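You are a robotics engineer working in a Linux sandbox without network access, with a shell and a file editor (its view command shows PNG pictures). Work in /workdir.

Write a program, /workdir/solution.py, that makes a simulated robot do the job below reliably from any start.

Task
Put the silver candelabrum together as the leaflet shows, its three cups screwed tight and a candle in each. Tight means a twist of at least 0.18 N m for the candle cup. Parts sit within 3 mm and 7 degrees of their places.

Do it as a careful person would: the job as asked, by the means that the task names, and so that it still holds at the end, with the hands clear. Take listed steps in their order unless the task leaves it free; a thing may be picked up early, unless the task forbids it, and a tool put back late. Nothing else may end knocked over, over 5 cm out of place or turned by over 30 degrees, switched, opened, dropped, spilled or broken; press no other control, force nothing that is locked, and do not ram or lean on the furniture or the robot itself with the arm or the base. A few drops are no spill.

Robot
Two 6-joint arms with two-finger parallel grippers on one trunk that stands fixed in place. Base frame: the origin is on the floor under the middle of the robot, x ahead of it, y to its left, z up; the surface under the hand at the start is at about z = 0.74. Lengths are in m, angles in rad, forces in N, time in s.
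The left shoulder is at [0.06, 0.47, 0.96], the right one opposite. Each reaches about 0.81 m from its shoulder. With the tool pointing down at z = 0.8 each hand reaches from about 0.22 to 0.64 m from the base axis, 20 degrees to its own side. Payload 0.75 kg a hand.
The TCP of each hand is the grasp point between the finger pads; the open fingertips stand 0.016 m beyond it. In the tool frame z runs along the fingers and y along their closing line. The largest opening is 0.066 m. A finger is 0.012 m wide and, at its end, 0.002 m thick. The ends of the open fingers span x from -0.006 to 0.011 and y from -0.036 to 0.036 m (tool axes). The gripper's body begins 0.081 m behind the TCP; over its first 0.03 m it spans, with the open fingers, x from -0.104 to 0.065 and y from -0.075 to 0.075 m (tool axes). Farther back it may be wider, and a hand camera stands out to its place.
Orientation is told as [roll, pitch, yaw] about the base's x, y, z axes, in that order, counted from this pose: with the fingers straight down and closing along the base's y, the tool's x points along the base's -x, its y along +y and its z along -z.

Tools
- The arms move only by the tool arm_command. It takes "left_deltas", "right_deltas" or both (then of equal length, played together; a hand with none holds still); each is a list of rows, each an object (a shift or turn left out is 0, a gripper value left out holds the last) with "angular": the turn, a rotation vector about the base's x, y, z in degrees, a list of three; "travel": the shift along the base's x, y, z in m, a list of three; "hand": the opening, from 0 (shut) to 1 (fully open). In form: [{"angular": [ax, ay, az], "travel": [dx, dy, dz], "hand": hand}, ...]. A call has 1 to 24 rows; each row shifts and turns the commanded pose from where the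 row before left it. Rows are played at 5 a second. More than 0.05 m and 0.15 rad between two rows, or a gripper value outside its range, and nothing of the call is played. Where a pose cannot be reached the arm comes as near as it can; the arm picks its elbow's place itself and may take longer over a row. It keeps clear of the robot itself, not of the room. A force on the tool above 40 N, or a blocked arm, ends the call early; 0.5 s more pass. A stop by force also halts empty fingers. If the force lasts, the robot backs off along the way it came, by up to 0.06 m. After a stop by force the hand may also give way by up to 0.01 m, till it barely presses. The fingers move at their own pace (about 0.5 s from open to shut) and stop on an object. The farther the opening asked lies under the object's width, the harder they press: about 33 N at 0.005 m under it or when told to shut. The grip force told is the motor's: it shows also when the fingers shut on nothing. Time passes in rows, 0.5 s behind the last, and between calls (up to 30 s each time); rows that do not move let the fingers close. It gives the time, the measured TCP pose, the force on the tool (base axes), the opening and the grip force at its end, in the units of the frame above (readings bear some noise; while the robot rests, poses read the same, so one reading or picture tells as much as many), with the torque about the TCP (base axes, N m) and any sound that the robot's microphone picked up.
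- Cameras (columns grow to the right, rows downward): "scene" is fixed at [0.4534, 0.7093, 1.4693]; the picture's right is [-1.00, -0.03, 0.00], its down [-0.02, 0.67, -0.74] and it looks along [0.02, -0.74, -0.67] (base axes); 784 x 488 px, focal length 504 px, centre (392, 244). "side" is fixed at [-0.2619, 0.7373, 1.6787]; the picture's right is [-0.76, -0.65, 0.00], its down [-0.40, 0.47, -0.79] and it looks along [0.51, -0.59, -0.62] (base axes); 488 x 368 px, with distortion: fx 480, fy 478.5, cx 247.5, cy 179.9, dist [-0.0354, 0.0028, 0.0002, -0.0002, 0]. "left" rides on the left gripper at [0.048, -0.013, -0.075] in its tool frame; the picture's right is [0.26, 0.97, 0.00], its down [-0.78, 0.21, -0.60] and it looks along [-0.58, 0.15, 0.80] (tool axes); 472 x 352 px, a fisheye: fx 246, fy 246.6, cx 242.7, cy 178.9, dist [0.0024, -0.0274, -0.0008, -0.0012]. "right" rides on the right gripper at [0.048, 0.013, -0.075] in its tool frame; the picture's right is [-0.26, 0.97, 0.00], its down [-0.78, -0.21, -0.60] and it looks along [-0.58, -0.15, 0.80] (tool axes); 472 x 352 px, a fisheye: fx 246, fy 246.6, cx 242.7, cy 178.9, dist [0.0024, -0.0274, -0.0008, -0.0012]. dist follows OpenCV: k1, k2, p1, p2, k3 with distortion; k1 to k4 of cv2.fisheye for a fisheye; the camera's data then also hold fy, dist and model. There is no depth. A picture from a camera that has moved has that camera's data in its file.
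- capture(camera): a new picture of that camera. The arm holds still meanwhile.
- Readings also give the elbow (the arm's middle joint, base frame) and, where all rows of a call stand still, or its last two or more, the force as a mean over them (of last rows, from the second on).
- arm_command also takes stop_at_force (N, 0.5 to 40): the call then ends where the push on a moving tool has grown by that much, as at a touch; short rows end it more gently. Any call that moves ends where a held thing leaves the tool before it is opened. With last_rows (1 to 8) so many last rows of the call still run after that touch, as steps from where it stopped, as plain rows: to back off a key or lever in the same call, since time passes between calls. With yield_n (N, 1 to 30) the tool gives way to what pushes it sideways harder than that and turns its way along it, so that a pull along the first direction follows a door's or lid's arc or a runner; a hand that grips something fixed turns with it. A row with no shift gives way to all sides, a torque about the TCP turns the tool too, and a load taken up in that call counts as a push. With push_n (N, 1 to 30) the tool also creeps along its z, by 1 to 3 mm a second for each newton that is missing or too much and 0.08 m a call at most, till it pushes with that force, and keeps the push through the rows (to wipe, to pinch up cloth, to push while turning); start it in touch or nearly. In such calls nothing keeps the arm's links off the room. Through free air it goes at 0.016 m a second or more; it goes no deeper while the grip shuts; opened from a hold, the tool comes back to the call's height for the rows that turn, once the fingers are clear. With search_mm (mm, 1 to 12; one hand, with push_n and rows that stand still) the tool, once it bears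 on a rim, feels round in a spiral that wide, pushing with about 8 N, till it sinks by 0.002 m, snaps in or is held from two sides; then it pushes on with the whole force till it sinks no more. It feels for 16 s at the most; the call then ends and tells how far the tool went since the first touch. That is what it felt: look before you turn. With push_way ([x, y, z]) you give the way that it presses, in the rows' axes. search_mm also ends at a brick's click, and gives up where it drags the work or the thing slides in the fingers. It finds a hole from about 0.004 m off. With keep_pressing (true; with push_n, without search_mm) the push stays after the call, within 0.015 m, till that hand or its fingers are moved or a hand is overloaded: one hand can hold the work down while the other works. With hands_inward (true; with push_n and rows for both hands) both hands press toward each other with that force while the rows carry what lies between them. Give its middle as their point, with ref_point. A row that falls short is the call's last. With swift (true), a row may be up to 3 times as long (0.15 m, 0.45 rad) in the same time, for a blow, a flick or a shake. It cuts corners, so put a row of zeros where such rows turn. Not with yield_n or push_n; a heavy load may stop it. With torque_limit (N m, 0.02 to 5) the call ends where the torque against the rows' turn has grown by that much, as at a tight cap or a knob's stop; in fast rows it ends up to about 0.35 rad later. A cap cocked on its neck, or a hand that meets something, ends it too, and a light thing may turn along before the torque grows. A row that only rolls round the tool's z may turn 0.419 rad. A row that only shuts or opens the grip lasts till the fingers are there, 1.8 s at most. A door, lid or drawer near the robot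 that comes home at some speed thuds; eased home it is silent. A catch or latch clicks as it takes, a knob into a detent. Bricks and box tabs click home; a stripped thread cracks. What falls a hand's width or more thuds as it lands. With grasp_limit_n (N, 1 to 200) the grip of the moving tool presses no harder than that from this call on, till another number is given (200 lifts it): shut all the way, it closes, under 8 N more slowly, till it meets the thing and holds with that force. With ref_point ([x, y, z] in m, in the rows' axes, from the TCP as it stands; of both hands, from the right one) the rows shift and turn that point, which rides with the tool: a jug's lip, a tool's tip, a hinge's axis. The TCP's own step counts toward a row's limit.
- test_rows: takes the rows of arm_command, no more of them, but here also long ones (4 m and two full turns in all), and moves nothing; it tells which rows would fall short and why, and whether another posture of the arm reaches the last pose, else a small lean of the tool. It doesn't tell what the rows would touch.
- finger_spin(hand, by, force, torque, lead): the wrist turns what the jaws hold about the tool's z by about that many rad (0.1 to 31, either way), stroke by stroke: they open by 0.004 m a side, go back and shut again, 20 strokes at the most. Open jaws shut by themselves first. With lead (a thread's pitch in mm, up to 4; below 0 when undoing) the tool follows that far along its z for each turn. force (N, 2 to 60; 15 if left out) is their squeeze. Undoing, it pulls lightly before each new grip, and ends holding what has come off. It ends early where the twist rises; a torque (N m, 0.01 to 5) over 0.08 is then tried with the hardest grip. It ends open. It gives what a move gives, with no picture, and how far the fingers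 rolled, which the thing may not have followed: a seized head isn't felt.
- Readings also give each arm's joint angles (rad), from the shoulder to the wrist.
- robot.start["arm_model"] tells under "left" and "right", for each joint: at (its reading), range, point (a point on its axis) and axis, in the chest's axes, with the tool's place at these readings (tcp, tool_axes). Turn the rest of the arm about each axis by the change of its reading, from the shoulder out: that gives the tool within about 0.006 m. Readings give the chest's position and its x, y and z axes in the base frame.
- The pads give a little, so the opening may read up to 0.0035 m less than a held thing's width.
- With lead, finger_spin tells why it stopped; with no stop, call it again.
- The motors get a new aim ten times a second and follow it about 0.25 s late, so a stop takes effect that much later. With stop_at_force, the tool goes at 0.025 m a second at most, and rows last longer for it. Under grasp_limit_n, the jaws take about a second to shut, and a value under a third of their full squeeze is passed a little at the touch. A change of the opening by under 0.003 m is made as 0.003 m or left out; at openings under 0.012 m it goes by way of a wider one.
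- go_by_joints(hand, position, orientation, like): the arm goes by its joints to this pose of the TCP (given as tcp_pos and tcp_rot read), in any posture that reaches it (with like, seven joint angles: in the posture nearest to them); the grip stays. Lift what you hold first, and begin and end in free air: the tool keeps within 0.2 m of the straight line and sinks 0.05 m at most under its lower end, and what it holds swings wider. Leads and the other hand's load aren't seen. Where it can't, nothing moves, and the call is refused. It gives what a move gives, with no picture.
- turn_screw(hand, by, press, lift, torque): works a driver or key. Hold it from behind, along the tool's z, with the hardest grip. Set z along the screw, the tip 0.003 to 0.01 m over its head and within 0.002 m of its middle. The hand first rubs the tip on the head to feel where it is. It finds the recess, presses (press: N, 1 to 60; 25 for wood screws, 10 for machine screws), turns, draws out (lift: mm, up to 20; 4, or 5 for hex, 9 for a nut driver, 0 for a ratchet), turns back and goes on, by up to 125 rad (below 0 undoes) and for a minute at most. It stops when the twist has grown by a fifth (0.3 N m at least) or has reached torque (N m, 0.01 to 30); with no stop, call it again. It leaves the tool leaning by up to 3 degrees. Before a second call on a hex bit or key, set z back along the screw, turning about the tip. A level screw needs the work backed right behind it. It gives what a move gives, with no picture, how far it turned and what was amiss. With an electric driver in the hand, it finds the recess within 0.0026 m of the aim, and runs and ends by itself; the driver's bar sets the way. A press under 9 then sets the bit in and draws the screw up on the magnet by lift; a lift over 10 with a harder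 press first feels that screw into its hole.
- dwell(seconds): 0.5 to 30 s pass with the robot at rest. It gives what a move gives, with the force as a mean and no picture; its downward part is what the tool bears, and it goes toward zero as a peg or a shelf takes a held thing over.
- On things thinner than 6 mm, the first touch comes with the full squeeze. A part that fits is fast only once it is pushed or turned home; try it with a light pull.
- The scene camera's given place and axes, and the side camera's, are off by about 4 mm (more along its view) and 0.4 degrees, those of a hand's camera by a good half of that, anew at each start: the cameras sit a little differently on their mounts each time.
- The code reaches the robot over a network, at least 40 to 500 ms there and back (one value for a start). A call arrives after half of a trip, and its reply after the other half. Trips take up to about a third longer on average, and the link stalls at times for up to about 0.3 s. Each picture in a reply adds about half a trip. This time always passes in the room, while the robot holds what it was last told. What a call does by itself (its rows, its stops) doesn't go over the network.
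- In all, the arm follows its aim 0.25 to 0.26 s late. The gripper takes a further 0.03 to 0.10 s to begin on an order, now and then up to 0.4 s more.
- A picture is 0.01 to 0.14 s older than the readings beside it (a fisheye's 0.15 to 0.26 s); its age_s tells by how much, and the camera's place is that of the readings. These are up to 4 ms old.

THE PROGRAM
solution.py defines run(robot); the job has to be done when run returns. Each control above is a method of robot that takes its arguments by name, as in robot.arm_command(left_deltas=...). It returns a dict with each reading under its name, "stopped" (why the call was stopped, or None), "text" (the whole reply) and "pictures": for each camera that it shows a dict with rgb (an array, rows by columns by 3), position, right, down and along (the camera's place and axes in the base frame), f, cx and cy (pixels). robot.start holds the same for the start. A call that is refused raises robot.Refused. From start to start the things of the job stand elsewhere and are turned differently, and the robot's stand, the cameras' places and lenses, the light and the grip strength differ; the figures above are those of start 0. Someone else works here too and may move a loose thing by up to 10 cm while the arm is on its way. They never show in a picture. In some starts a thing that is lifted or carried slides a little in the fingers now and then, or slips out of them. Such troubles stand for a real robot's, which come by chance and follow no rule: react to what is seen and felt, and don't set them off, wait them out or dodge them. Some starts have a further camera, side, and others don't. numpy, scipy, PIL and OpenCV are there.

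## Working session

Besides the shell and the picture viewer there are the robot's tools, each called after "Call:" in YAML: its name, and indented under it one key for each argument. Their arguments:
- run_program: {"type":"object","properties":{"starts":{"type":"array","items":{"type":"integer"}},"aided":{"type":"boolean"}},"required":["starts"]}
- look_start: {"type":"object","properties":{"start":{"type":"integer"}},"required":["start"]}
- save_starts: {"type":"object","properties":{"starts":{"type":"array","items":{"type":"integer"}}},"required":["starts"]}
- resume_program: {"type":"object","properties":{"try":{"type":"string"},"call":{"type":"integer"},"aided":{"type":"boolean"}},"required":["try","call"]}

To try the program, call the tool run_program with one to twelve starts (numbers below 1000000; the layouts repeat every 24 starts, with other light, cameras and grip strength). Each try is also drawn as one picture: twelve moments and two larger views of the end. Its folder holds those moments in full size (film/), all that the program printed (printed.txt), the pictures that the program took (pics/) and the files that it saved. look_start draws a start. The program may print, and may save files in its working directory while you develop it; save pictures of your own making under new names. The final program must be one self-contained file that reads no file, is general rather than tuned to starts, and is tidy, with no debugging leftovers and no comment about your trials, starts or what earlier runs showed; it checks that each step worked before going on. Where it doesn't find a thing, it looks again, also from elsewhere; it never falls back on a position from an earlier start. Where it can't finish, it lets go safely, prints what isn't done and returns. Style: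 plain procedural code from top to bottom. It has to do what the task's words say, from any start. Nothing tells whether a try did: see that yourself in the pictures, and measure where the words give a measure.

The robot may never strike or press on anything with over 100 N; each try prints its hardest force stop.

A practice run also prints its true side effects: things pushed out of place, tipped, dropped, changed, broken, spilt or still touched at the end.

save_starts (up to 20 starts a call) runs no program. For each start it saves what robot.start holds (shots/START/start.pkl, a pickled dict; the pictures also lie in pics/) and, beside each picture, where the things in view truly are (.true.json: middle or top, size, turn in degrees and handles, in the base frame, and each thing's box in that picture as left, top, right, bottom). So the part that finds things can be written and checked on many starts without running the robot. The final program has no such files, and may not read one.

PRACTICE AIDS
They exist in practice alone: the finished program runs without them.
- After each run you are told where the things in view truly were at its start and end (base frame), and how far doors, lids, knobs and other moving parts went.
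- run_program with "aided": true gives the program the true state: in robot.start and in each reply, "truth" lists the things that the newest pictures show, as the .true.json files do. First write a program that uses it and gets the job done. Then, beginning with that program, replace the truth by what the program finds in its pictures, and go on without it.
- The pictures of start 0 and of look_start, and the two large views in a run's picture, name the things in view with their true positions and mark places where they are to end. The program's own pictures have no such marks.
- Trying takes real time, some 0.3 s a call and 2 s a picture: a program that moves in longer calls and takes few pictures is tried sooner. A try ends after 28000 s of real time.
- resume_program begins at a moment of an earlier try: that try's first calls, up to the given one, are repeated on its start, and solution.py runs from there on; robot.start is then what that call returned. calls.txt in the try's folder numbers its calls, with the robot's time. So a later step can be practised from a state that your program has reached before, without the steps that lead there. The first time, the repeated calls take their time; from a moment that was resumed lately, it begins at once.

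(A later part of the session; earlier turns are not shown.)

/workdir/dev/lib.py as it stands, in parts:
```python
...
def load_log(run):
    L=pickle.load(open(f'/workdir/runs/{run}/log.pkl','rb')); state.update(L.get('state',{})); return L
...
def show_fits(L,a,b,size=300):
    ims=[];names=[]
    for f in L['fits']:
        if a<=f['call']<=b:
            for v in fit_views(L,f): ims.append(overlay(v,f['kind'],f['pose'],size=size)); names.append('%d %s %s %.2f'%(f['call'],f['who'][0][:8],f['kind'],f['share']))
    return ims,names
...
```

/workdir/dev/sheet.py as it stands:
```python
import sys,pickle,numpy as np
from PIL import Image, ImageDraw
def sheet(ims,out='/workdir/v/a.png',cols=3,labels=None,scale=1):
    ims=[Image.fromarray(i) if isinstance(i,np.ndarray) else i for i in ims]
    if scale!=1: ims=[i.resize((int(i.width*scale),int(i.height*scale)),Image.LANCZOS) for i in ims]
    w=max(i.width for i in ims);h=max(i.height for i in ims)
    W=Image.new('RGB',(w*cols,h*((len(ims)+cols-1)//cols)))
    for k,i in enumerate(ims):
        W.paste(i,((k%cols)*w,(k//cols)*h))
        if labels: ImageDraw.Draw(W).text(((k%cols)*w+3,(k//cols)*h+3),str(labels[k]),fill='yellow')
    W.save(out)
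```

```bash
cd /workdir && cat dev/src/g_find.py; sed -n 45,217p dev/src/e_shape.py
```

```text
# ---------------------------------------------------------------- finding things

CORNER = np.array([0.12, -0.72, TABLE])
EXTENT = np.array([0.74, 1.44])
CELL = 0.002
LEVELS = np.arange(0.002, 0.052, 0.003)
# The tilts of its axis, in degrees, at which each part can come to rest.
RESTS = {"foot": (0,), "collar": (0, 90), "stem": (0, 100, 180), "knop": (0, 90), "branch": (90, 35, 70, 110, 145),
         "riser": (0, 90), "pan": (0, 180), "cup": (0, 86, 180), "nozzle": (0, 68, 180), "candle": (0, 90)}
GILT = ("knop", "nozzle")
# The share of its outline that a part in plain view shows; polished and slender ones show less.
PLAIN = dict.fromkeys(RESTS, 0.78) | {"foot": 0.47, "stem": 0.58, "branch": 0.42, "pan": 0.47, "cup": 0.68}


def not_mat(view):
    return ~bare_mat(view)


def wax(view):
    return tints(view, blurred(view, 0.7))[..., 0] > 0.6


def fuse(views, shows, step, levels, reach):
    """For each cell of a grid over the table, the share of the views that show a certain colour there."""
    shape = (*np.round(EXTENT / step).astype(int), len(levels))
    votes, weights = np.zeros(shape, np.float32), np.zeros(shape, np.float32)
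    for view in views:
        low, high = (np.clip(np.round((view["origin"] - CORNER + d)[:2] / step).astype(int), 0, shape[:2]) for d in (-reach, reach))
        xs, ys = (CORNER[k] + step * np.arange(low[k], high[k]) for k in (0, 1))
        cells = np.stack(np.meshgrid(xs, ys, TABLE + levels, indexing="ij"), -1).astype(np.float32)
        single = dict(view, origin=view["origin"].astype(np.float32), axes=view["axes"].astype(np.float32))
        marks = sample(np.dstack([shows(view) * view["clear"], view["clear"]]), project(single, cells))
        rays = single["origin"] - cells
        weight = np.maximum(rays[..., 2], 0) / (rays ** 2).sum(-1) ** 1.5
        votes[low[0]:high[0], low[1]:high[1]] += weight * marks[..., 0]
        weights[low[0]:high[0], low[1]:high[1]] += weight * marks[..., 1]
    return votes / (weights + 1e-6), weights > 0


@functools.cache
def surface(kind):
    """Points all over a part, in its own axes."""
    if kind == "branch":
        line = np.insert(TUBE, 1, 0, axis=1)
        line = np.concatenate([np.linspace(a, b, 6) for a, b in zip(line, line[1:])])
        ball = TUBE_RADIUS * unit(np.array([c for c in itertools.product((-1, 0, 1), repeat=3) if any(c)]))
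        half = np.concatenate([(line[:, None] + ball).reshape(-1, 3), surface("seat") + [SPAN, 0, 0]])
        return np.concatenate([surface("hub"), half, half * [-1, 1, 1]])
    corners = section(kind)
    rings = np.concatenate([np.linspace(a, b, int(np.linalg.norm(b - a) / 0.001) + 2) for a, b in zip(corners, corners[1:])])
    angles = [np.linspace(0, 2 * np.pi, int(r * 5000) + 4) for r, _ in rings]
    return np.concatenate([np.stack([r * np.cos(a), r * np.sin(a), z + 0 * a], 1) for (r, z), a in zip(rings, angles)])


def blanked(view, parts):
    """A view with some parts blanked out."""
    pixels = project(view, np.concatenate([part["p"] + surface(part["kind"]) @ part["axes"].T for part in parts]))
    mask = np.ones(view["clear"].shape, np.uint8)
    columns, rows = np.clip(np.round(pixels).astype(int), 0, np.array(mask.shape[::-1]) - 1).T
    mask[rows, columns] = 0
    return dict(view, clear=view["clear"] * cv2.erode(mask, np.ones((9, 9), np.uint8)))


def resting(kind, xy, heading, tilt):
    """The pose of a part that rests on the table with its axis tilted toward a heading."""
    axes = rot_z(heading) @ rot_y(tilt) @ (rot_z(np.pi / 2) if kind == "branch" else np.eye(3))
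    return spot(xy, TABLE - (surface(kind) @ axes[2]).min()), axes


def stencil(kind, heading, tilt):
    """Cells of the fused grid that lie on a resting part's upper side, and cells just beside it."""
    p, axes = resting(kind, (0, 0), heading, tilt)
    points = p + surface(kind) @ axes.T
    if tilt == 0 and kind in ("stem", "candle"):
        points = points[points[:, 2] > TABLE + 0.044]
    half = int(np.abs(points[:, :2]).max() / CELL) + 6
    heights = np.full((2 * half + 1,) * 2, -1.0)
    np.maximum.at(heights, tuple(np.round(points[:, :2] / CELL).astype(int).T + half), points[:, 2] - TABLE)
    outside, nearest = ndimage.distance_transform_edt(heights < 0, return_indices=True)
    levels = np.abs(ndimage.grey_dilation(heights, 3)[tuple(nearest)][..., None] - 0.001 - LEVELS).argmin(2)
    groups = []
    for mask in (ndimage.binary_erosion(ndimage.binary_fill_holes(heights >= 0)), (outside > 1.1) & (outside < 3.1)):
        cells = np.c_[np.argwhere(mask) - half, levels[mask]]
        groups.append(cells[np.random.default_rng(0).permutation(len(cells))[:90]])
    return groups


def proposals(filled, kind, tilt):
    """The poses at which a resting part's stencil matches the fused grid, the best first."""
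    border = 70
    padded = np.pad(filled, ((border, border), (border, border), (0, 0)))
    cells = np.argwhere(ndimage.maximum_filter(filled.max(2) > 0.75, 3 if tilt % 180 == 0 else 9))
    cells = cells[(np.abs(CORNER[:2] + CELL * cells - [0.5, 0]) < [0.31, 0.66]).all(1)]
    cells = cells if tilt % 180 == 0 else cells[(cells % 2 == 0).all(1)]
    strides = np.array(padded.strides) // padded.itemsize
    bases = (cells + border) @ strides[:2]
    headings = np.radians([0] if tilt % 180 == 0 else np.arange(0, 360, 4 if kind == "branch" else 15))
    scores = []
    for heading in headings:
        on, off = (padded.ravel()[bases[:, None] + group @ strides].mean(1) for group in stencil(kind, heading, np.radians(tilt)))
        scores.append(on - off)
    best, heading = np.max(scores, 0), headings[np.argmax(scores, 0)]
    while best.max(initial=0) > 0.2:
        k = best.argmax()
        yield best[k], resting(kind, CORNER[:2] + CELL * cells[k], heading[k], np.radians(tilt))
        best[np.linalg.norm(cells - cells[k], axis=1) * CELL < 0.014] = 0


def best_views(views, p, count=4):
    """The nearest views that show a point clear of the fingers; if they are too few, also those that show it in part."""
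    probes = p + 0.012 * np.r_[np.eye(3), -np.eye(3)]
    hidden = [np.sum(sample(view["clear"], project(view, probes)) < 0.99) for view in views]
    ranks = sorted((n > 0, np.linalg.norm(view["origin"] - p), k) for k, (view, n) in enumerate(zip(views, hidden)) if n < 3)
    return [views[k] for _, _, k in ranks[:count]]


def colour_fits(views, part):
    points = part["p"] + surface(part["kind"])[::37] @ part["axes"].T
    points = points[points[:, 2] > np.median(points[:, 2])]
    red, _, blue = np.median(np.concatenate([tints(v, sample(v["rgb"], project(v, points))) for v in views]), axis=0)
    if part["kind"] == "candle":
        return red > 0.5
    return red < 0.5 and (blue < -0.02 if part["kind"] in GILT else blue > -0.06)


def upright(part):
    return part["axes"][2, 2] > 0.98 and part["kind"] != "branch"


def middle(part):
    kind = part["kind"]
    return part["p"] + part["axes"][:, 2] * (0 if kind == "branch" else 0.015 if kind == "foot" else height(kind) / 2)


def plain(part):
    """The share of its outline that a part on the table shows in plain view; the flanks of fallen metal show less."""
    return PLAIN[part["kind"]] if upright(part) or part["kind"] == "candle" else min(PLAIN[part["kind"]], 0.5)


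def resting_freedom(part):
    """How a part on the table is free to differ from its pose, and whether its flanks are needed to tell."""
    if part["kind"] == "branch":
        return loose([0.003, 0.003, 0.002], [0.1, 0.03, 0.03], part["axes"]), True
    if abs(part["axes"][2, 2]) > 0.98:
        return loose([0.003, 0.003, 0.0005]), part["kind"] == "stem" or not upright(part)
    across = unit(np.cross(UP, part["axes"][:, 2]))
    return loose([0.003, 0.003, 0.0007], [0, 0.06, 0.15], np.c_[np.cross(across, UP), across, UP], middle(part) - part["p"]), True


def refit(views, part, slack):
    """Fit a part that rests on the table. Returns it with the share of its outline that the views confirm."""
    freedom, flanks = resting_freedom(part)
    (p, axes), share, count = fit(views, part["kind"], (part["p"], part["axes"]), freedom, slack, flanks)
    return dict(part, p=p, axes=axes, share=share if count > 15 else 0.0)


def overlap(a, b):
    """Whether two finds are so close that they have to be the same thing."""
    return gap(middle(a), middle(b)) < 0.6 * sum(radius("hub" if p["kind"] == "branch" else p["kind"]) for p in (a, b))


def choose(finds, wanted, least):
    """The best finds that are apart, as many as wanted of each kind, that show at least a fraction of a plain view."""
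    chosen = []
    for part in sorted(finds, key=lambda p: -p["merit"]):
        room = sum(p["kind"] == part["kind"] for p in chosen) < wanted[part["kind"]]
        shown = min(part["share"], part["merit"] - 0.2) / plain(part)
        if room and shown > least and not any(overlap(part, p) for p in chosen):
            chosen.append(part)
    return chosen


def find_parts(views, wanted, least):
    """The best matches on the table for so many parts of each kind.

    Poorer proposals and unusual rests are tried only for kinds that are still missing.
    """
    metal = fuse(views, not_mat, CELL, LEVELS, 0.33)[0]
    red = fuse(views, wax, CELL, LEVELS, 0.33)[0] if "candle" in wanted else None
    finds = []

    def missing(kind):
        return sum(p["kind"] == kind for p in choose(finds, wanted, 0.78)) < wanted[kind]

    for stage, kind in itertools.product(range(5), wanted):
        for tilt in RESTS[kind][stage:stage + 1] if missing(kind) else ():
            tries = 4 if kind in ("foot", "branch") else 12 + 2 * wanted[kind]
            for rank, (match, (p, axes)) in enumerate(proposals(red if kind == "candle" else metal, kind, tilt)):
                if rank >= tries * (5 if missing(kind) else 1):
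                    break
                part = {"kind": kind, "p": p, "axes": axes}
                near = best_views(views, middle(part), 6 if kind == "branch" else 4)
                if len(near) > 1:
                    part = refit(near, refit(near, part, 0.005), 0.003)
                    doubts = 0.3 * (not colour_fits(near, part)) + 0.05 * (stage > 0)
                    finds.append(dict(part, merit=part["share"] + 0.5 * match - doubts))
    return choose(finds, wanted, least)
    image = np.zeros((800, 280), np.uint8)
    cv2.fillPoly(image, [np.round(section(kind) * 4000 + [0, 60]).astype(np.int32)], 1)
    return cv2.erode(image, np.ones((5, 5), np.uint8)).astype(np.float32)


def unhidden(kind, points, eye):
    reach = np.linspace(0.0015, 2.2 * radius(kind) + 0.5 * height(kind), 40)
    rays = points[:, None] + reach[:, None] * unit(eye - points)[:, None]
    pixels = np.stack([np.hypot(rays[..., 0], rays[..., 1]), rays[..., 2] + 0.015], -1) * 4000
    return sample(solid(kind), pixels).max(1) < 0.5


def round_edges(kind, eye, flanks):
    """Points, tangents and outward directions of the edges that a turned part shows to an eye, in its own axes."""
    corners = section(kind)
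    found = []
    for index in RINGS[kind]:
        r, z = corners[index]
        if not flanks and z < corners[RINGS[kind], 1].max() - 0.009 and kind != "foot":
            continue
        angles = np.linspace(0, 2 * np.pi, int(np.clip(r * 2400, 12, 64)), endpoint=False)
        out = np.stack([np.cos(angles), np.sin(angles), 0 * angles], 1)
        outer = kind == "foot" or index <= np.argmax(corners[:, 1])
        found.append((r * out + z * UP, np.cross(UP, out), out if outer else -out))
    last = np.argmax(corners[:, 1]) if flanks else 0
    for (r0, z0), (r1, z1) in zip(corners[:last], corners[1:last + 1]):
        length = np.hypot(r1 - r0, z1 - z0)
        count = int(length / 0.0025) + 1
        along = (np.arange(count) + 0.5) / count
        r, z = r0 + along * (r1 - r0), z0 + along * (z1 - z0)
        cosine = (r + (r1 - r0) / (z1 - z0 + 1e-9) * (eye[2] - z)) / (np.hypot(eye[0], eye[1]) + 1e-9)
        seen = np.abs(cosine) < 0.95
        for side in (1, -1):
            angles = np.arctan2(eye[1], eye[0]) + side * np.arccos(cosine[seen])
            out = np.stack([np.cos(angles), np.sin(angles), 0 * angles], 1)
            found.append((r[seen, None] * out + z[seen, None] * UP, ((r1 - r0) * out + (z1 - z0) * UP) / length, out))
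    points, tangents, outward = (np.concatenate(column) for column in zip(*found))
    seen = unhidden(kind, points, eye)
    return points[seen], tangents[seen], outward[seen]


def branch_edges(eye, flanks):
    found = [round_edges("hub", eye, True)]
    for side in (1, -1):
        end = np.array([side * SPAN, 0, 0])
        points, tangents, outward = round_edges("seat", eye - end, flanks)
        found.append((points + end, tangents, outward))
        line = np.insert(TUBE, 1, 0, axis=1) * [side, 1, 1]
        middle, along = (line[2:] + line[1:-1]) / 2, unit(line[2:] - line[1:-1])
        across = unit(np.cross(along, eye - middle))
        found += [(middle + TUBE_RADIUS * out, along, out) for out in (across, -across)]
    return tuple(np.concatenate(column) for column in zip(*found))


def find_edges(view, points, tangents, outward, window):
    """Search across each predicted edge. Gives the pixels found, the normals and how marked each edge is."""
    pixels = project(view, points)
    along = unit(project(view, points + 1e-4 * tangents) - pixels)
    normals = np.stack([along[:, 1], -along[:, 0]], 1)
    normals *= np.where(((project(view, points + 1e-4 * outward) - pixels) * normals).sum(1) < 0, -1, 1)[:, None]
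    steps = np.arange(-window - 1.75, window + 1.76, 0.25)
    lines = pixels[:, None] + steps[:, None] * normals[:, None]
    colours = (sample(view["rgb"], lines + 0.6 * along[:, None]) + sample(view["rgb"], lines - 0.6 * along[:, None])) / 2
    fall = colours[:, :-6] - colours[:, 6:]
    strength = np.linalg.norm(fall, axis=2) / (np.linalg.norm(colours, axis=2).mean(1, keepdims=True) + 40)
    strength *= np.where(fall[..., 0] > 0.5 * fall[..., 1], 1.0, 0.4)
    steps = steps[3:-3]
    peaks = (strength >= np.roll(strength, 1, 1)) & (strength >= np.roll(strength, -1, 1)) & (np.abs(steps) <= window)
    merit = peaks * np.sqrt(strength) * np.exp(-0.5 * (steps / window) ** 2)
    best = merit.argmax(1)
    top = strength[np.arange(len(best)), best] * (merit.max(1) > 0)
    weights = np.maximum(strength - 0.7 * top[:, None], 0) * (np.abs(steps - steps[best, None]) < 1.1)
    offsets = (weights * steps).sum(1) / (weights.sum(1) + 1e-9)
    return pixels + offsets[:, None] * normals, normals, top ** 2 / (top ** 2 + 0.08 ** 2)


def outline(view, kind, p, axes, flanks):
    eye = (view["origin"] - p) @ axes
    return branch_edges(eye, flanks) if kind == "branch" else round_edges(kind, eye, flanks or kind in SLENDER)


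def visible_edges(view, kind, p, axes, flanks):
    points, tangents, outward = outline(view, kind, p, axes, flanks)
    clear = sample(view["clear"], project(view, p + points @ axes.T)) > 0.99
    return points[clear], tangents[clear], outward[clear]


def contrasts(view):
    """Per pixel, how the colour changes with direction, relative to the brightness: the terms xx, xy and yy."""
    if "contrasts" not in view:
        level = np.linalg.norm(blurred(view, 2.5), axis=2, keepdims=True) + 40
        y, x = (slope / level for slope in np.gradient(blurred(view, 0.8), axis=(0, 1)))
        view["contrasts"] = np.dstack([(x * x).sum(2), (x * y).sum(2), (y * y).sum(2)]).astype(np.float32)
    return view["contrasts"]


def edge_scores(views, kind, pose, shifts, flanks=False):
    """For each shift of a pose, the share of the part's outline that lies along edges in the views."""
    marks, count = 0.0, 0.0
    for view in views:
        points, tangents, _ = outline(view, kind, *pose, flanks)
        placed = pose[0] + shifts[:, None] + points @ pose[1].T
        pixels = project(view, placed)
        x, y = np.moveaxis(unit(project(view, placed + 1e-4 * tangents @ pose[1].T) - pixels), -1, 0)
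        xx, xy, yy = np.moveaxis(sample(contrasts(view), pixels), -1, 0)
        marked, clear = np.maximum((xx - yy) * (y * y - x * x) - 4 * xy * x * y, 0), sample(view["clear"], pixels)
        marks, count = marks + (clear * marked / (marked + 0.025 ** 2)).sum(1), count + clear.sum(1)
    return marks / (count + 0.3 * np.max(count) + 5)


def fit(views, kind, pose, freedom, slack=0.004, flanks=False):
    """Move a part's outline onto the edges in the views.

    freedom: rows of (shift, turn about the part's origin) in the base's axes, each one standard deviation long.
    slack: how far off the pose may be. Returns the pose, the share of the outline confirmed and its count of points.
    """
    x = np.zeros(len(freedom) + 1)

    def posed(values):
        step = values[:-1] @ freedom
        return pose[0] + step[:3], turn(step[3:]) @ pose[1]

    share, count = 0.0, 0
    for narrowing in (1.0, 0.6, 0.3, 0.0, 0.0):
        poses = [posed(x)] + [posed(x + 0.01 * step) for step in np.eye(len(x))[:-1]]
        p, axes = poses[0]
        rows = []
        for view in views:
            points, tangents, outward = visible_edges(view, kind, p, axes, flanks)
            if len(points) < 6:
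                continue
            window = float(np.clip(narrowing * slack * view["lens"][0] / np.linalg.norm(view["origin"] - p), 1.5, 16))
            found, normals, marked = find_edges(view, p + points @ axes.T, tangents @ axes.T, outward @ axes.T, window)
            misses = np.array([((project(view, a + points @ b.T) - found) * normals).sum(1) for a, b in poses])
            slopes = np.c_[(misses[1:] - misses[0]).T / 0.01, np.full(len(points), 0.25)]
            rows.append((misses[0] + 0.25 * x[-1], slopes, marked, np.full(len(points), window)))
        if not rows:
            return pose, 0.0, 0
        misses, slopes, marked, windows = (np.concatenate(column) for column in zip(*rows))
        step = np.zeros(len(x))
        for spread in (0.8, 0.5, 0.3, 0.3):
            weights = marked / (1 + ((misses + slopes @ step) / (spread * windows)) ** 2) ** 2
            step = -np.linalg.solve(slopes.T * weights @ slopes + np.eye(len(x)), slopes.T * weights @ misses + x)
        x += step
        share, count = float(np.mean(marked * np.exp(-((misses + slopes @ step) / 0.8) ** 2))), len(misses)
    return posed(x), share, count


def loose(shift, spin=(0, 0, 0), axes=np.eye(3), about=np.zeros(3)):
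    """Freedom to shift along and turn about some axes, the turns through a point measured from the part's origin."""
    rows = [np.r_[size * axis, 0, 0, 0] for size, axis in zip(shift, axes.T) if size]
    rows += [size * np.r_[np.cross(about, axis), axis] for size, axis in zip(spin, axes.T) if size]
    return np.array(rows)


def shifts_within(reach, axes=np.eye(3), step=0.001):
    """A grid of shifts up to a reach along each of some axes."""
    lines = [np.arange(-round(r / step), round(r / step) + 1) * step for r in reach]
    return np.stack(np.meshgrid(*lines), -1).reshape(-1, 3) @ axes.T


def locate(views, kind, pose, shifts, freedom, flanks=False):
    """Fit a part from the most promising shifts of a pose. Returns the best pose and the share of it confirmed."""
    scores = edge_scores(views, kind, pose, shifts, flanks) - 2 * np.linalg.norm(shifts, axis=1).clip(0, 0.015)
    fits = []
    for _ in range(3):
        best = scores.argmax()
        found, share, count = fit(views, kind, (pose[0] + shifts[best], pose[1]), freedom, 0.0015, flanks)
        fits.append((scores[best] + share, found, share * min(count / 20, 1)))
        scores[np.linalg.norm(shifts - shifts[best], axis=1) < 0.0025] = -1
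    _, found, share = max(fits, key=lambda option: option[0])
    keep(views, kind, pose, found, share, count)  # dev
    return found, share
```

```bash
cd /workdir && cat dev/ex.sh && grep -n "# dev" dev/src/[a-k]_*.py | grep -v "note(" ; cat > /tmp/v10.py <<'EOF'
exec(open('/workdir/dev/lib.py').read())
L=load_log('032_start94')
ims,names=show_fits(L,940,1160)
print(names)
sheet(ims[:24],labels=names[:24],cols=6)
EOF
python3 /tmp/v10.py
```

```text
cd /workdir; cat dev/src/[a-z]_*.py dev/src/dev_log.py "$@" > solution.py; python3 -m py_compile solution.py
dev/src/d_see.py:64:    return logged(make_view(arm, state["robot"].capture(camera=arm)["pictures"][arm]))  # dev
dev/src/e_shape.py:216:    keep(views, kind, pose, found, share, count)  # dev
dev/src/h_room.py:68:    state["tops"] = tops  # dev
dev/src/j_act.py:48:    keep(views, kind, poses[0], pose, share, count)  # dev
dev/src/j_act.py:170:    checkpoint()  # dev
dev/src/j_act.py:348:    checkpoint()  # dev
dev/src/j_act.py:483:    checkpoint()  # dev
['945 check_ho nozzle 0.50', '945 check_ho nozzle 0.50', '945 sight cup 0.73', '945 sight cup 0.73', '945 sight cup 0.73', '1010 on_seat nozzle 0.19', '1014 on_seat nozzle 0.24', '1014 on_seat nozzle 0.24', '1087 on_seat nozzle 0.33', '1087 on_seat nozzle 0.33', '1087 on_seat nozzle 0.33', '1087 on_seat nozzle 0.33', '1087 on_seat nozzle 0.33', '1087 on_seat nozzle 0.33', '1155 on_seat nozzle 0.32', '1155 on_seat nozzle 0.32', '1155 on_seat nozzle 0.32', '1155 on_seat nozzle 0.32', '1155 on_seat nozzle 0.32', '1155 on_seat nozzle 0.32']
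```

View /workdir/v/a.png

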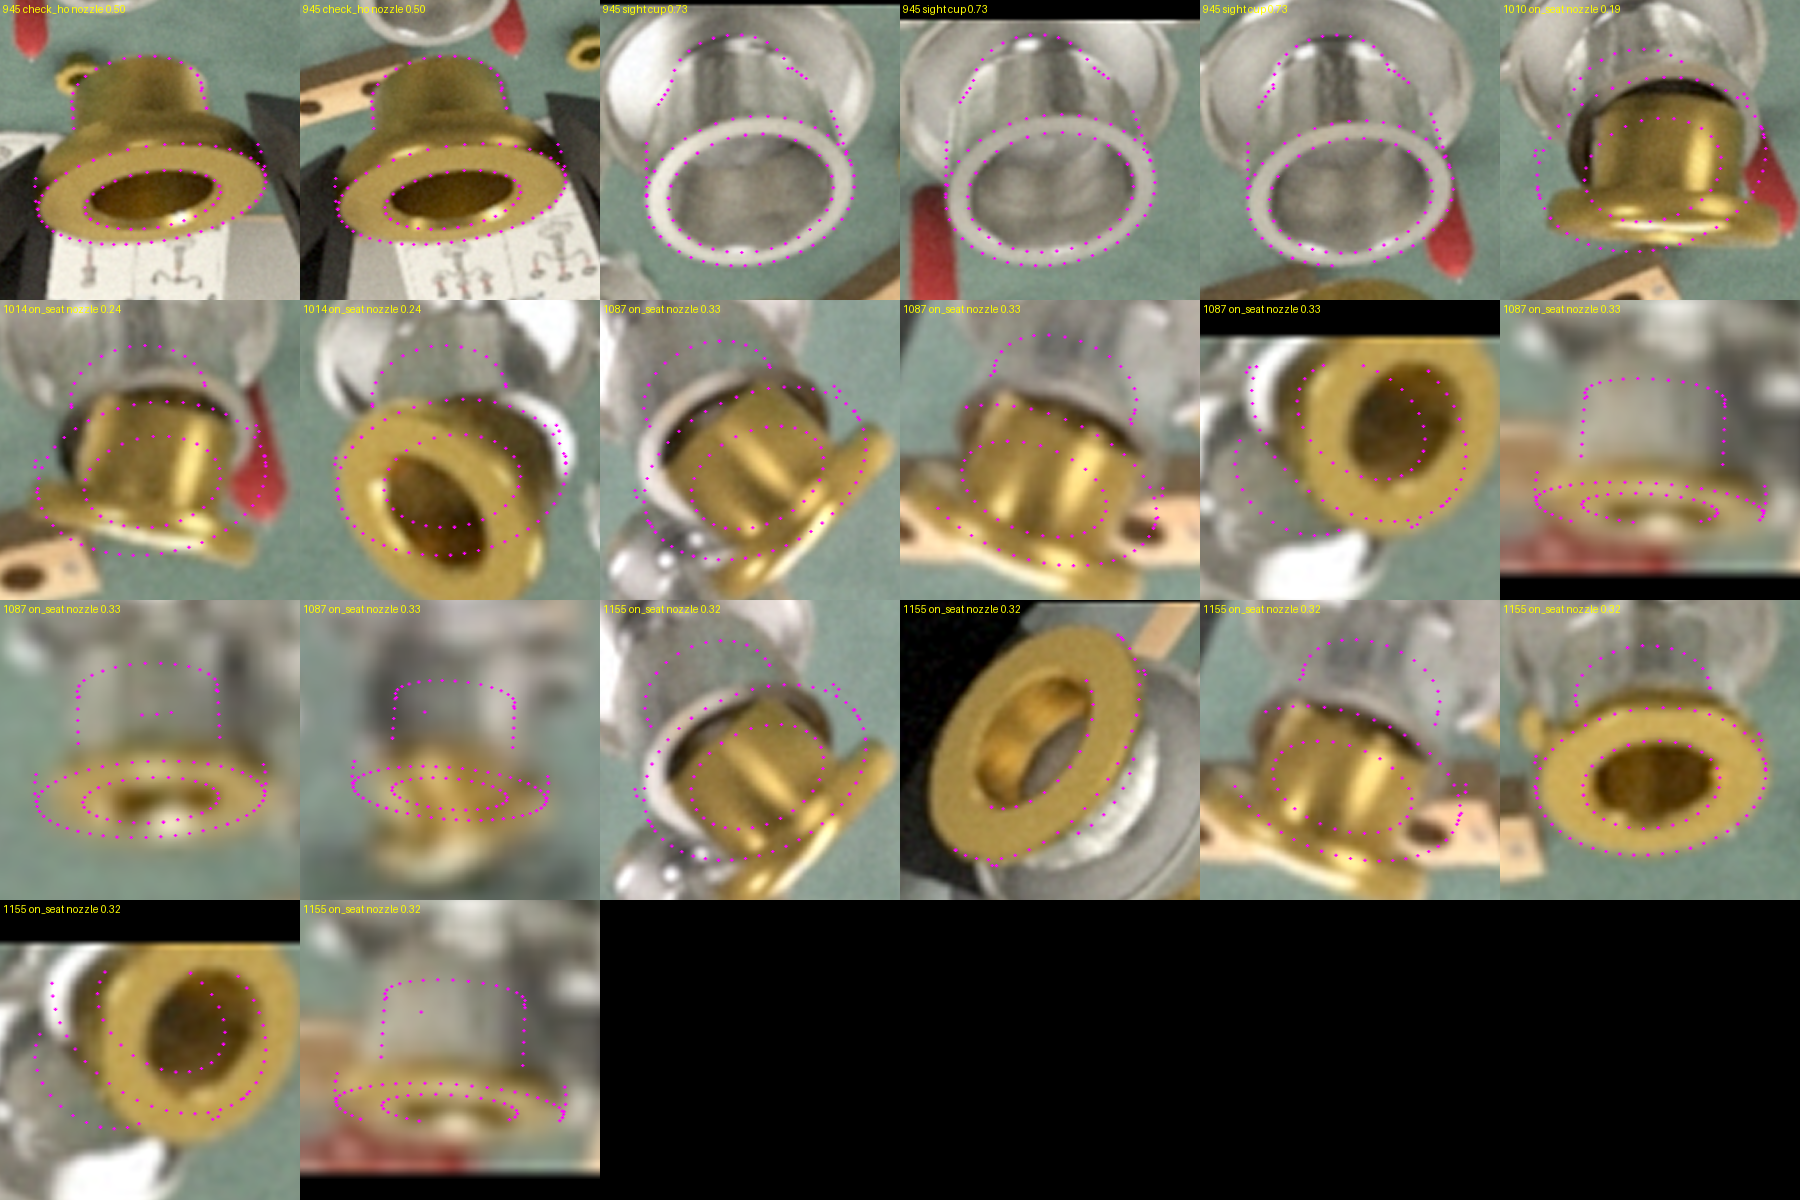

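```bash
cd /workdir && cat > dev/stat5.py <<'EOF'
import re,glob,collections,numpy as np,sys
A=collections.defaultdict(list)
for f in sorted(glob.glob('runs/%s_*/out.txt'%sys.argv[1])):
    tag=f.split('start')[1].split('/')[0]; kind=None; fe=[]; taps=0
    def flush():
        if fe:
            if taps: print(tag,call,kind,grip,' '.join(fe),sl,st)
            else: A[kind].append(' '.join(fe))
    for l in open(f):
        w=l.replace('[',' ').replace(']',' ').split()
        if len(w)<3: continue
        if w[2]=='take': flush(); kind=w[3]; fe=[]; sl=[]; st=[]; taps=0; call=w[1]; grip=l[l.index('('):l.index(')')+1].replace('np.float64','')
        if w[2]=='feel': fe.append('%.0f/%.0f'%(-float(w[-1])*10,np.hypot(float(w[-3]),float(w[-2]))))
        if w[2]=='rim': fe.append('r%.0f'%(-float(w[-1])*10))
        if w[2]=='tap': taps+=1; fe.append('|')
        if w[2]=='slid' and w[3]!='to': sl.append(round(float(w[3])-float(w[4])))
        if w[2]=='seated': st.append(w[-1])
    flush()
for k,v in A.items(): print(k,len(v),'; '.join(v))
EOF
python3 dev/stat5.py 032; cat > /tmp/v11.py <<'EOF'
exec(open('/workdir/dev/lib.py').read())
L=load_log('032_start87')
ims,names=show_fits(L,555,575)
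a,b=show_fits(L,700,745)
sheet((ims+a)[:18],labels=(names+b)[:18],cols=6)
EOF
python3 /tmp/v11.py; grep -v "CKPT\|^ *File\|^    [a-z~^r]\|^ *[~^]\|^$" runs/032_start87/out.txt | awk '$2>=545 && $2<=580 || ($2>=614 && $2<=1002)' | cut -c1-700 | grep -v "stroke\|snug"
```

```text
77 729 cup ('full', 0) r6 15/2 | 38/1 [] ['0.62']
77 887 nozzle ('full', 20) 21/1 | 20/1 | 32/0 | 28/3 | 32/2 | 31/2 | 27/2 | 23/2 | 35/0 [] []
82 723 nozzle ('full', 20) 26/1 | 34/3 | 52/1 103/1 [2] ['0.73']
87 549 pan ('full', 35) 87/4 | 91/4 | 96/3 | 123/4 | 140/3 | 162/2 [-1] ['0.07', '0.09']
93 799 nozzle ('full', 20) 26/1 | 25/3 | 34/1 | 20/2 | 17/1 | 32/2 | 16/2 | 17/1 | 35/1 56/1 106/1 [2] ['0.68']
94 463 cup ('full', 0) r45 56/0 | 54/1 | 95/1 [] []
94 928 nozzle ('full', 35) 50/1 72/3 | 56/1 61/2 | 61/1 80/1 | 61/1 71/3 | 61/1 72/2 | 70/1 82/2 | 69/3 81/4 | 58/2 80/4 | 81/1 116/1 [4] ['0.19', '0.24', '0.33', '0.32']
collar 6 60/0 94/1; 93/0 128/1; 86/0 141/1; 81/1 137/0; 67/0 114/1; 96/0 135/1
stem 6 82/1 128/1; 100/1 131/1; 46/1 146/1; 69/0 101/0; 88/0 131/0; 72/0 114/0
knop 6 60/0 97/1; 73/0 119/1; 85/0 128/0; 80/0 102/1; 81/0 125/0; 64/0 104/0
branch 6 64/0 97/0; 97/2 139/1; 75/0 121/1; 68/1 108/0; 69/2 95/2; 50/1 116/0
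riser 6 101/1 135/1; 95/1 128/1; 75/1 133/1; 59/0 123/1; 83/0 128/0; 57/0 115/0
pan 18 46/1 90/2; 184/1; 247/1; 75/1 110/1; 163/1; 225/1; 73/1 108/0; 187/1; 248/2; 80/1 109/0; 183/1; 246/1; 88/1 105/1; 182/2; 238/2; 76/1 113/0; 172/1; 234/2
cup 15 r45 58/1; r-0 31/1; r-1 28/0; r-0 25/1; r0 33/0; r26 65/1; r5 42/1; r-5 21/1; r-11 20/1; r11 44/1; r0 26/1; r-5 24/1; r4 36/1; r0 31/1; r6 38/1
nozzle 10 78/0 120/0; 75/1 151/1; 79/1 121/0; 84/1 128/1; 87/1 133/0; 72/0 115/1; 74/0 120/1; 62/1 121/1; 77/1 129/1; 79/0 133/1
candle 12 80/1 116/1; 81/0 144/0; 96/0 129/0; 82/1 127/1; 91/1 127/1; 75/0 128/0; 73/1 124/1; 62/0 114/0; 100/1 141/1; 91/1 141/1; 75/1 106/1; 78/0 129/1
1066.6  545    feel 0.0085 [ -0.1  -0.2 -10.9]
1067.4  546    slid 0.8 0.0 [0.4 0.2]
1070.6  549    seated [-0.1 -0.5  0.9] 0.54
1070.6  549 take pan [ 650.5 -166.9  739.6] right ('full', 35) 2.3
1075.7  551    there [-0.5 -0.2  0.2] 0.66
1081.7  556    down [-0.2 -0.1 -0.8]
1083.3  557    gripped 0.052 33.2
1094.9  564    hold [-1.5  0.2  1.9] -0.2 0.45
1094.9  564    sight (-3, 3) seat [-0.2 -0.4  0.1] 0.51
1102.0  571    down [0.  0.6 1.7]
1108.7  576    feel 0.014602367960199841 [ 2.2  3.2 -8.7]
1108.7  576    tap [-1.8  0. ]
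1161.8  614    seated [ 0.8 -6.6  1.2] 0.09
1161.8  614 MISHAP Traceback (most recent call last):
1284.2  687 found [('cup', [343.1, -249.2], 1.0, 0.84), ('cup', [540.7, -500.1], 1.0, 0.78), ('nozzle', [531.9, -149.9], 1.0, 0.84), ('nozzle', [507.6, -284.1], 1.0, 0.83), ('nozzle', [590.9, -422.2], 1.0, 0.77), ('candle', [604.1, -99.1], 1.0, 0.83), ('candle', [654.4, 28.5], 1.0, 0.84), ('candle', [490.7, -376.5], 1.0, 0.75), ('cup', [330.8, 90.2], 1.0, 0.58), ('pan', [456.6, -128.1], 1.0, 0.47), ('pan', [433.5, -282.0], 1.0, 0.42), ('foot', [362.4, -82.0], 1.0, 0.47)]
1284.2  687 take cup [330.8  90.2 740.4] right ('full', 35) 0.5
1322.6  690    there [-0.1  1.   0.2] 0.82
1327.2  693    down [ 0.5 -0.3  0.5]
1328.4  694    gripped 0.0317 32.3
1330.3  695 set down cup [ 450. -480.  740.]
1340.0  698    hold [-0.9  0.3 -0.1] 0.2 0.44
1344.0  701    down [ 0.6 -0.2 -0.9]
1348.2  704 take pan [ 456.6 -128.1  739.2] right ('full', 45) 1.3
1360.4  706    there [ 0.3  0.6 -0.1] 0.31
1367.0  712    down [ 0.5  0.2 -0. ]
1368.7  713    gripped 0.0502 33.2
1381.1  720    hold [-0.1  0.2  0.3] -3.3 0.28
1381.1  720    sight (-3, 3) seat [-0.4 -0.3  0.2] 0.45
1388.7  727    down [-0.3 -0.5 -0. ]
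1395.3  732    feel 0.014688549212241025 [  0.5   0.2 -18.3]
1396.3  733    slid -2.7 0.0 [-1.  -0.8]
1399.8  736    seated [ 1.7 -6.5 -9.9] 0.23
1406.2  740    seated [-1.1 -5.9 -8.6] 0.19
1406.2  740 MISHAP Traceback (most recent call last):
1528.9  813 found [('cup', [452.2, -480.5], 1.0, 0.85), ('cup', [540.8, -500.1], 1.0, 0.82), ('cup', [343.3, -249.4], 1.0, 0.82), ('nozzle', [507.4, -284.1], 1.0, 0.84), ('nozzle', [591.2, -421.9], 1.0, 0.77), ('candle', [604.5, -98.9], 1.0, 0.82), ('nozzle', [532.0, -149.8], 1.0, 0.76), ('candle', [490.6, -376.5], 1.0, 0.76), ('candle', [654.2, 28.4], 1.0, 0.71), ('pan', [434.2, -282.5], 1.0, 0.45), ('foot', [362.8, -81.8], 1.0, 0.45)]
1528.9  813    seated [-5.8  6.2 -9.7] 0.21
1668.2  881 found [('cup', [452.3, -480.5], 1.0, 0.85), ('cup', [342.8, -249.3], 1.0, 0.79), ('nozzle', [531.9, -149.6], 1.0, 0.86), ('nozzle', [507.5, -284.1], 1.0, 0.86), ('nozzle', [590.9, -421.9], 1.0, 0.79), ('cup', [540.8, -500.1], 1.0, 0.7), ('candle', [604.4, -98.9], 1.0, 0.83), ('candle', [490.7, -377.0], 1.0, 0.78), ('candle', [654.5, 27.8], 1.0, 0.71), ('pan', [434.0, -282.5], 1.0, 0.42), ('foot', [362.7, -81.8], 1.0, 0.48)]
1668.2  881    seated [ 1.4  7.2 -8.5] 0.17
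1811.9  949 found [('cup', [452.1, -480.6], 1.0, 0.83), ('cup', [342.7, -249.5], 1.0, 0.79), ('nozzle', [531.9, -149.6], 1.0, 0.86), ('nozzle', [507.4, -284.1], 1.0, 0.86), ('nozzle', [590.9, -422.0], 1.0, 0.82), ('cup', [540.5, -500.1], 1.0, 0.71), ('candle', [604.4, -98.9], 1.0, 0.83), ('candle', [490.9, -377.1], 1.0, 0.76), ('candle', [654.5, 27.8], 1.0, 0.71), ('pan', [433.7, -281.6], 1.0, 0.42), ('foot', [362.7, -81.8], 1.0, 0.48)]
1811.9  949    seated [ 2.3  7.6 -8.9] 0.15
1811.9  949 take pan [ 433.7 -281.6  739.7] right ('full', 0) 0.7
1846.1  951    there [-0.4 -0.2 -0.2] 0.63
1850.3  954    down [-0.1  0.5 -0.6]
1851.5  955    gripped 0.0517 33.6
1864.7  962    hold [ 0.   0.5 -0.4] -1.1 0.61
1864.7  962    sight (-3, 3) seat [ -1.7 -12.8   7.5] 0.56
1872.3  969    down [ 0.5 -0.1 -0.8]
1877.1  971    feel 0.02197181122520206 [ -0.3   1.  -24.6]
1878.1  972    slid -2.0 0.0 [-0.1 -0.1]
1881.3  975    seated [1.6 0.4 0.9] 0.57
1881.3  975 take cup [ 452.1 -480.6  739.6] right ('full', 0) 0.4
1891.0  978    there [-0.4  0.3 -0.2] 0.77
1895.9  982    down [-0.2  0.1 -0. ]
1897.1  983    gripped 0.0323 33.3
1912.4  991    hold [-1.   0.5  0.1] 0.5 0.53
1912.4  991    sight (-3, 3) pan [ 0.6 -0.9 -1. ] 0.56
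1916.8  994    down [-0.2 -0.2  0.9]
1919.6  996    rim [ 0.6 -0.6  1.1]
1924.0 1000    feel 3.4955794581903454e-05 [ 0.3  0.7 -2. ]
1932.4 1002    started [ 0.2  0.5 -1.2] 0.07 0.0323
```

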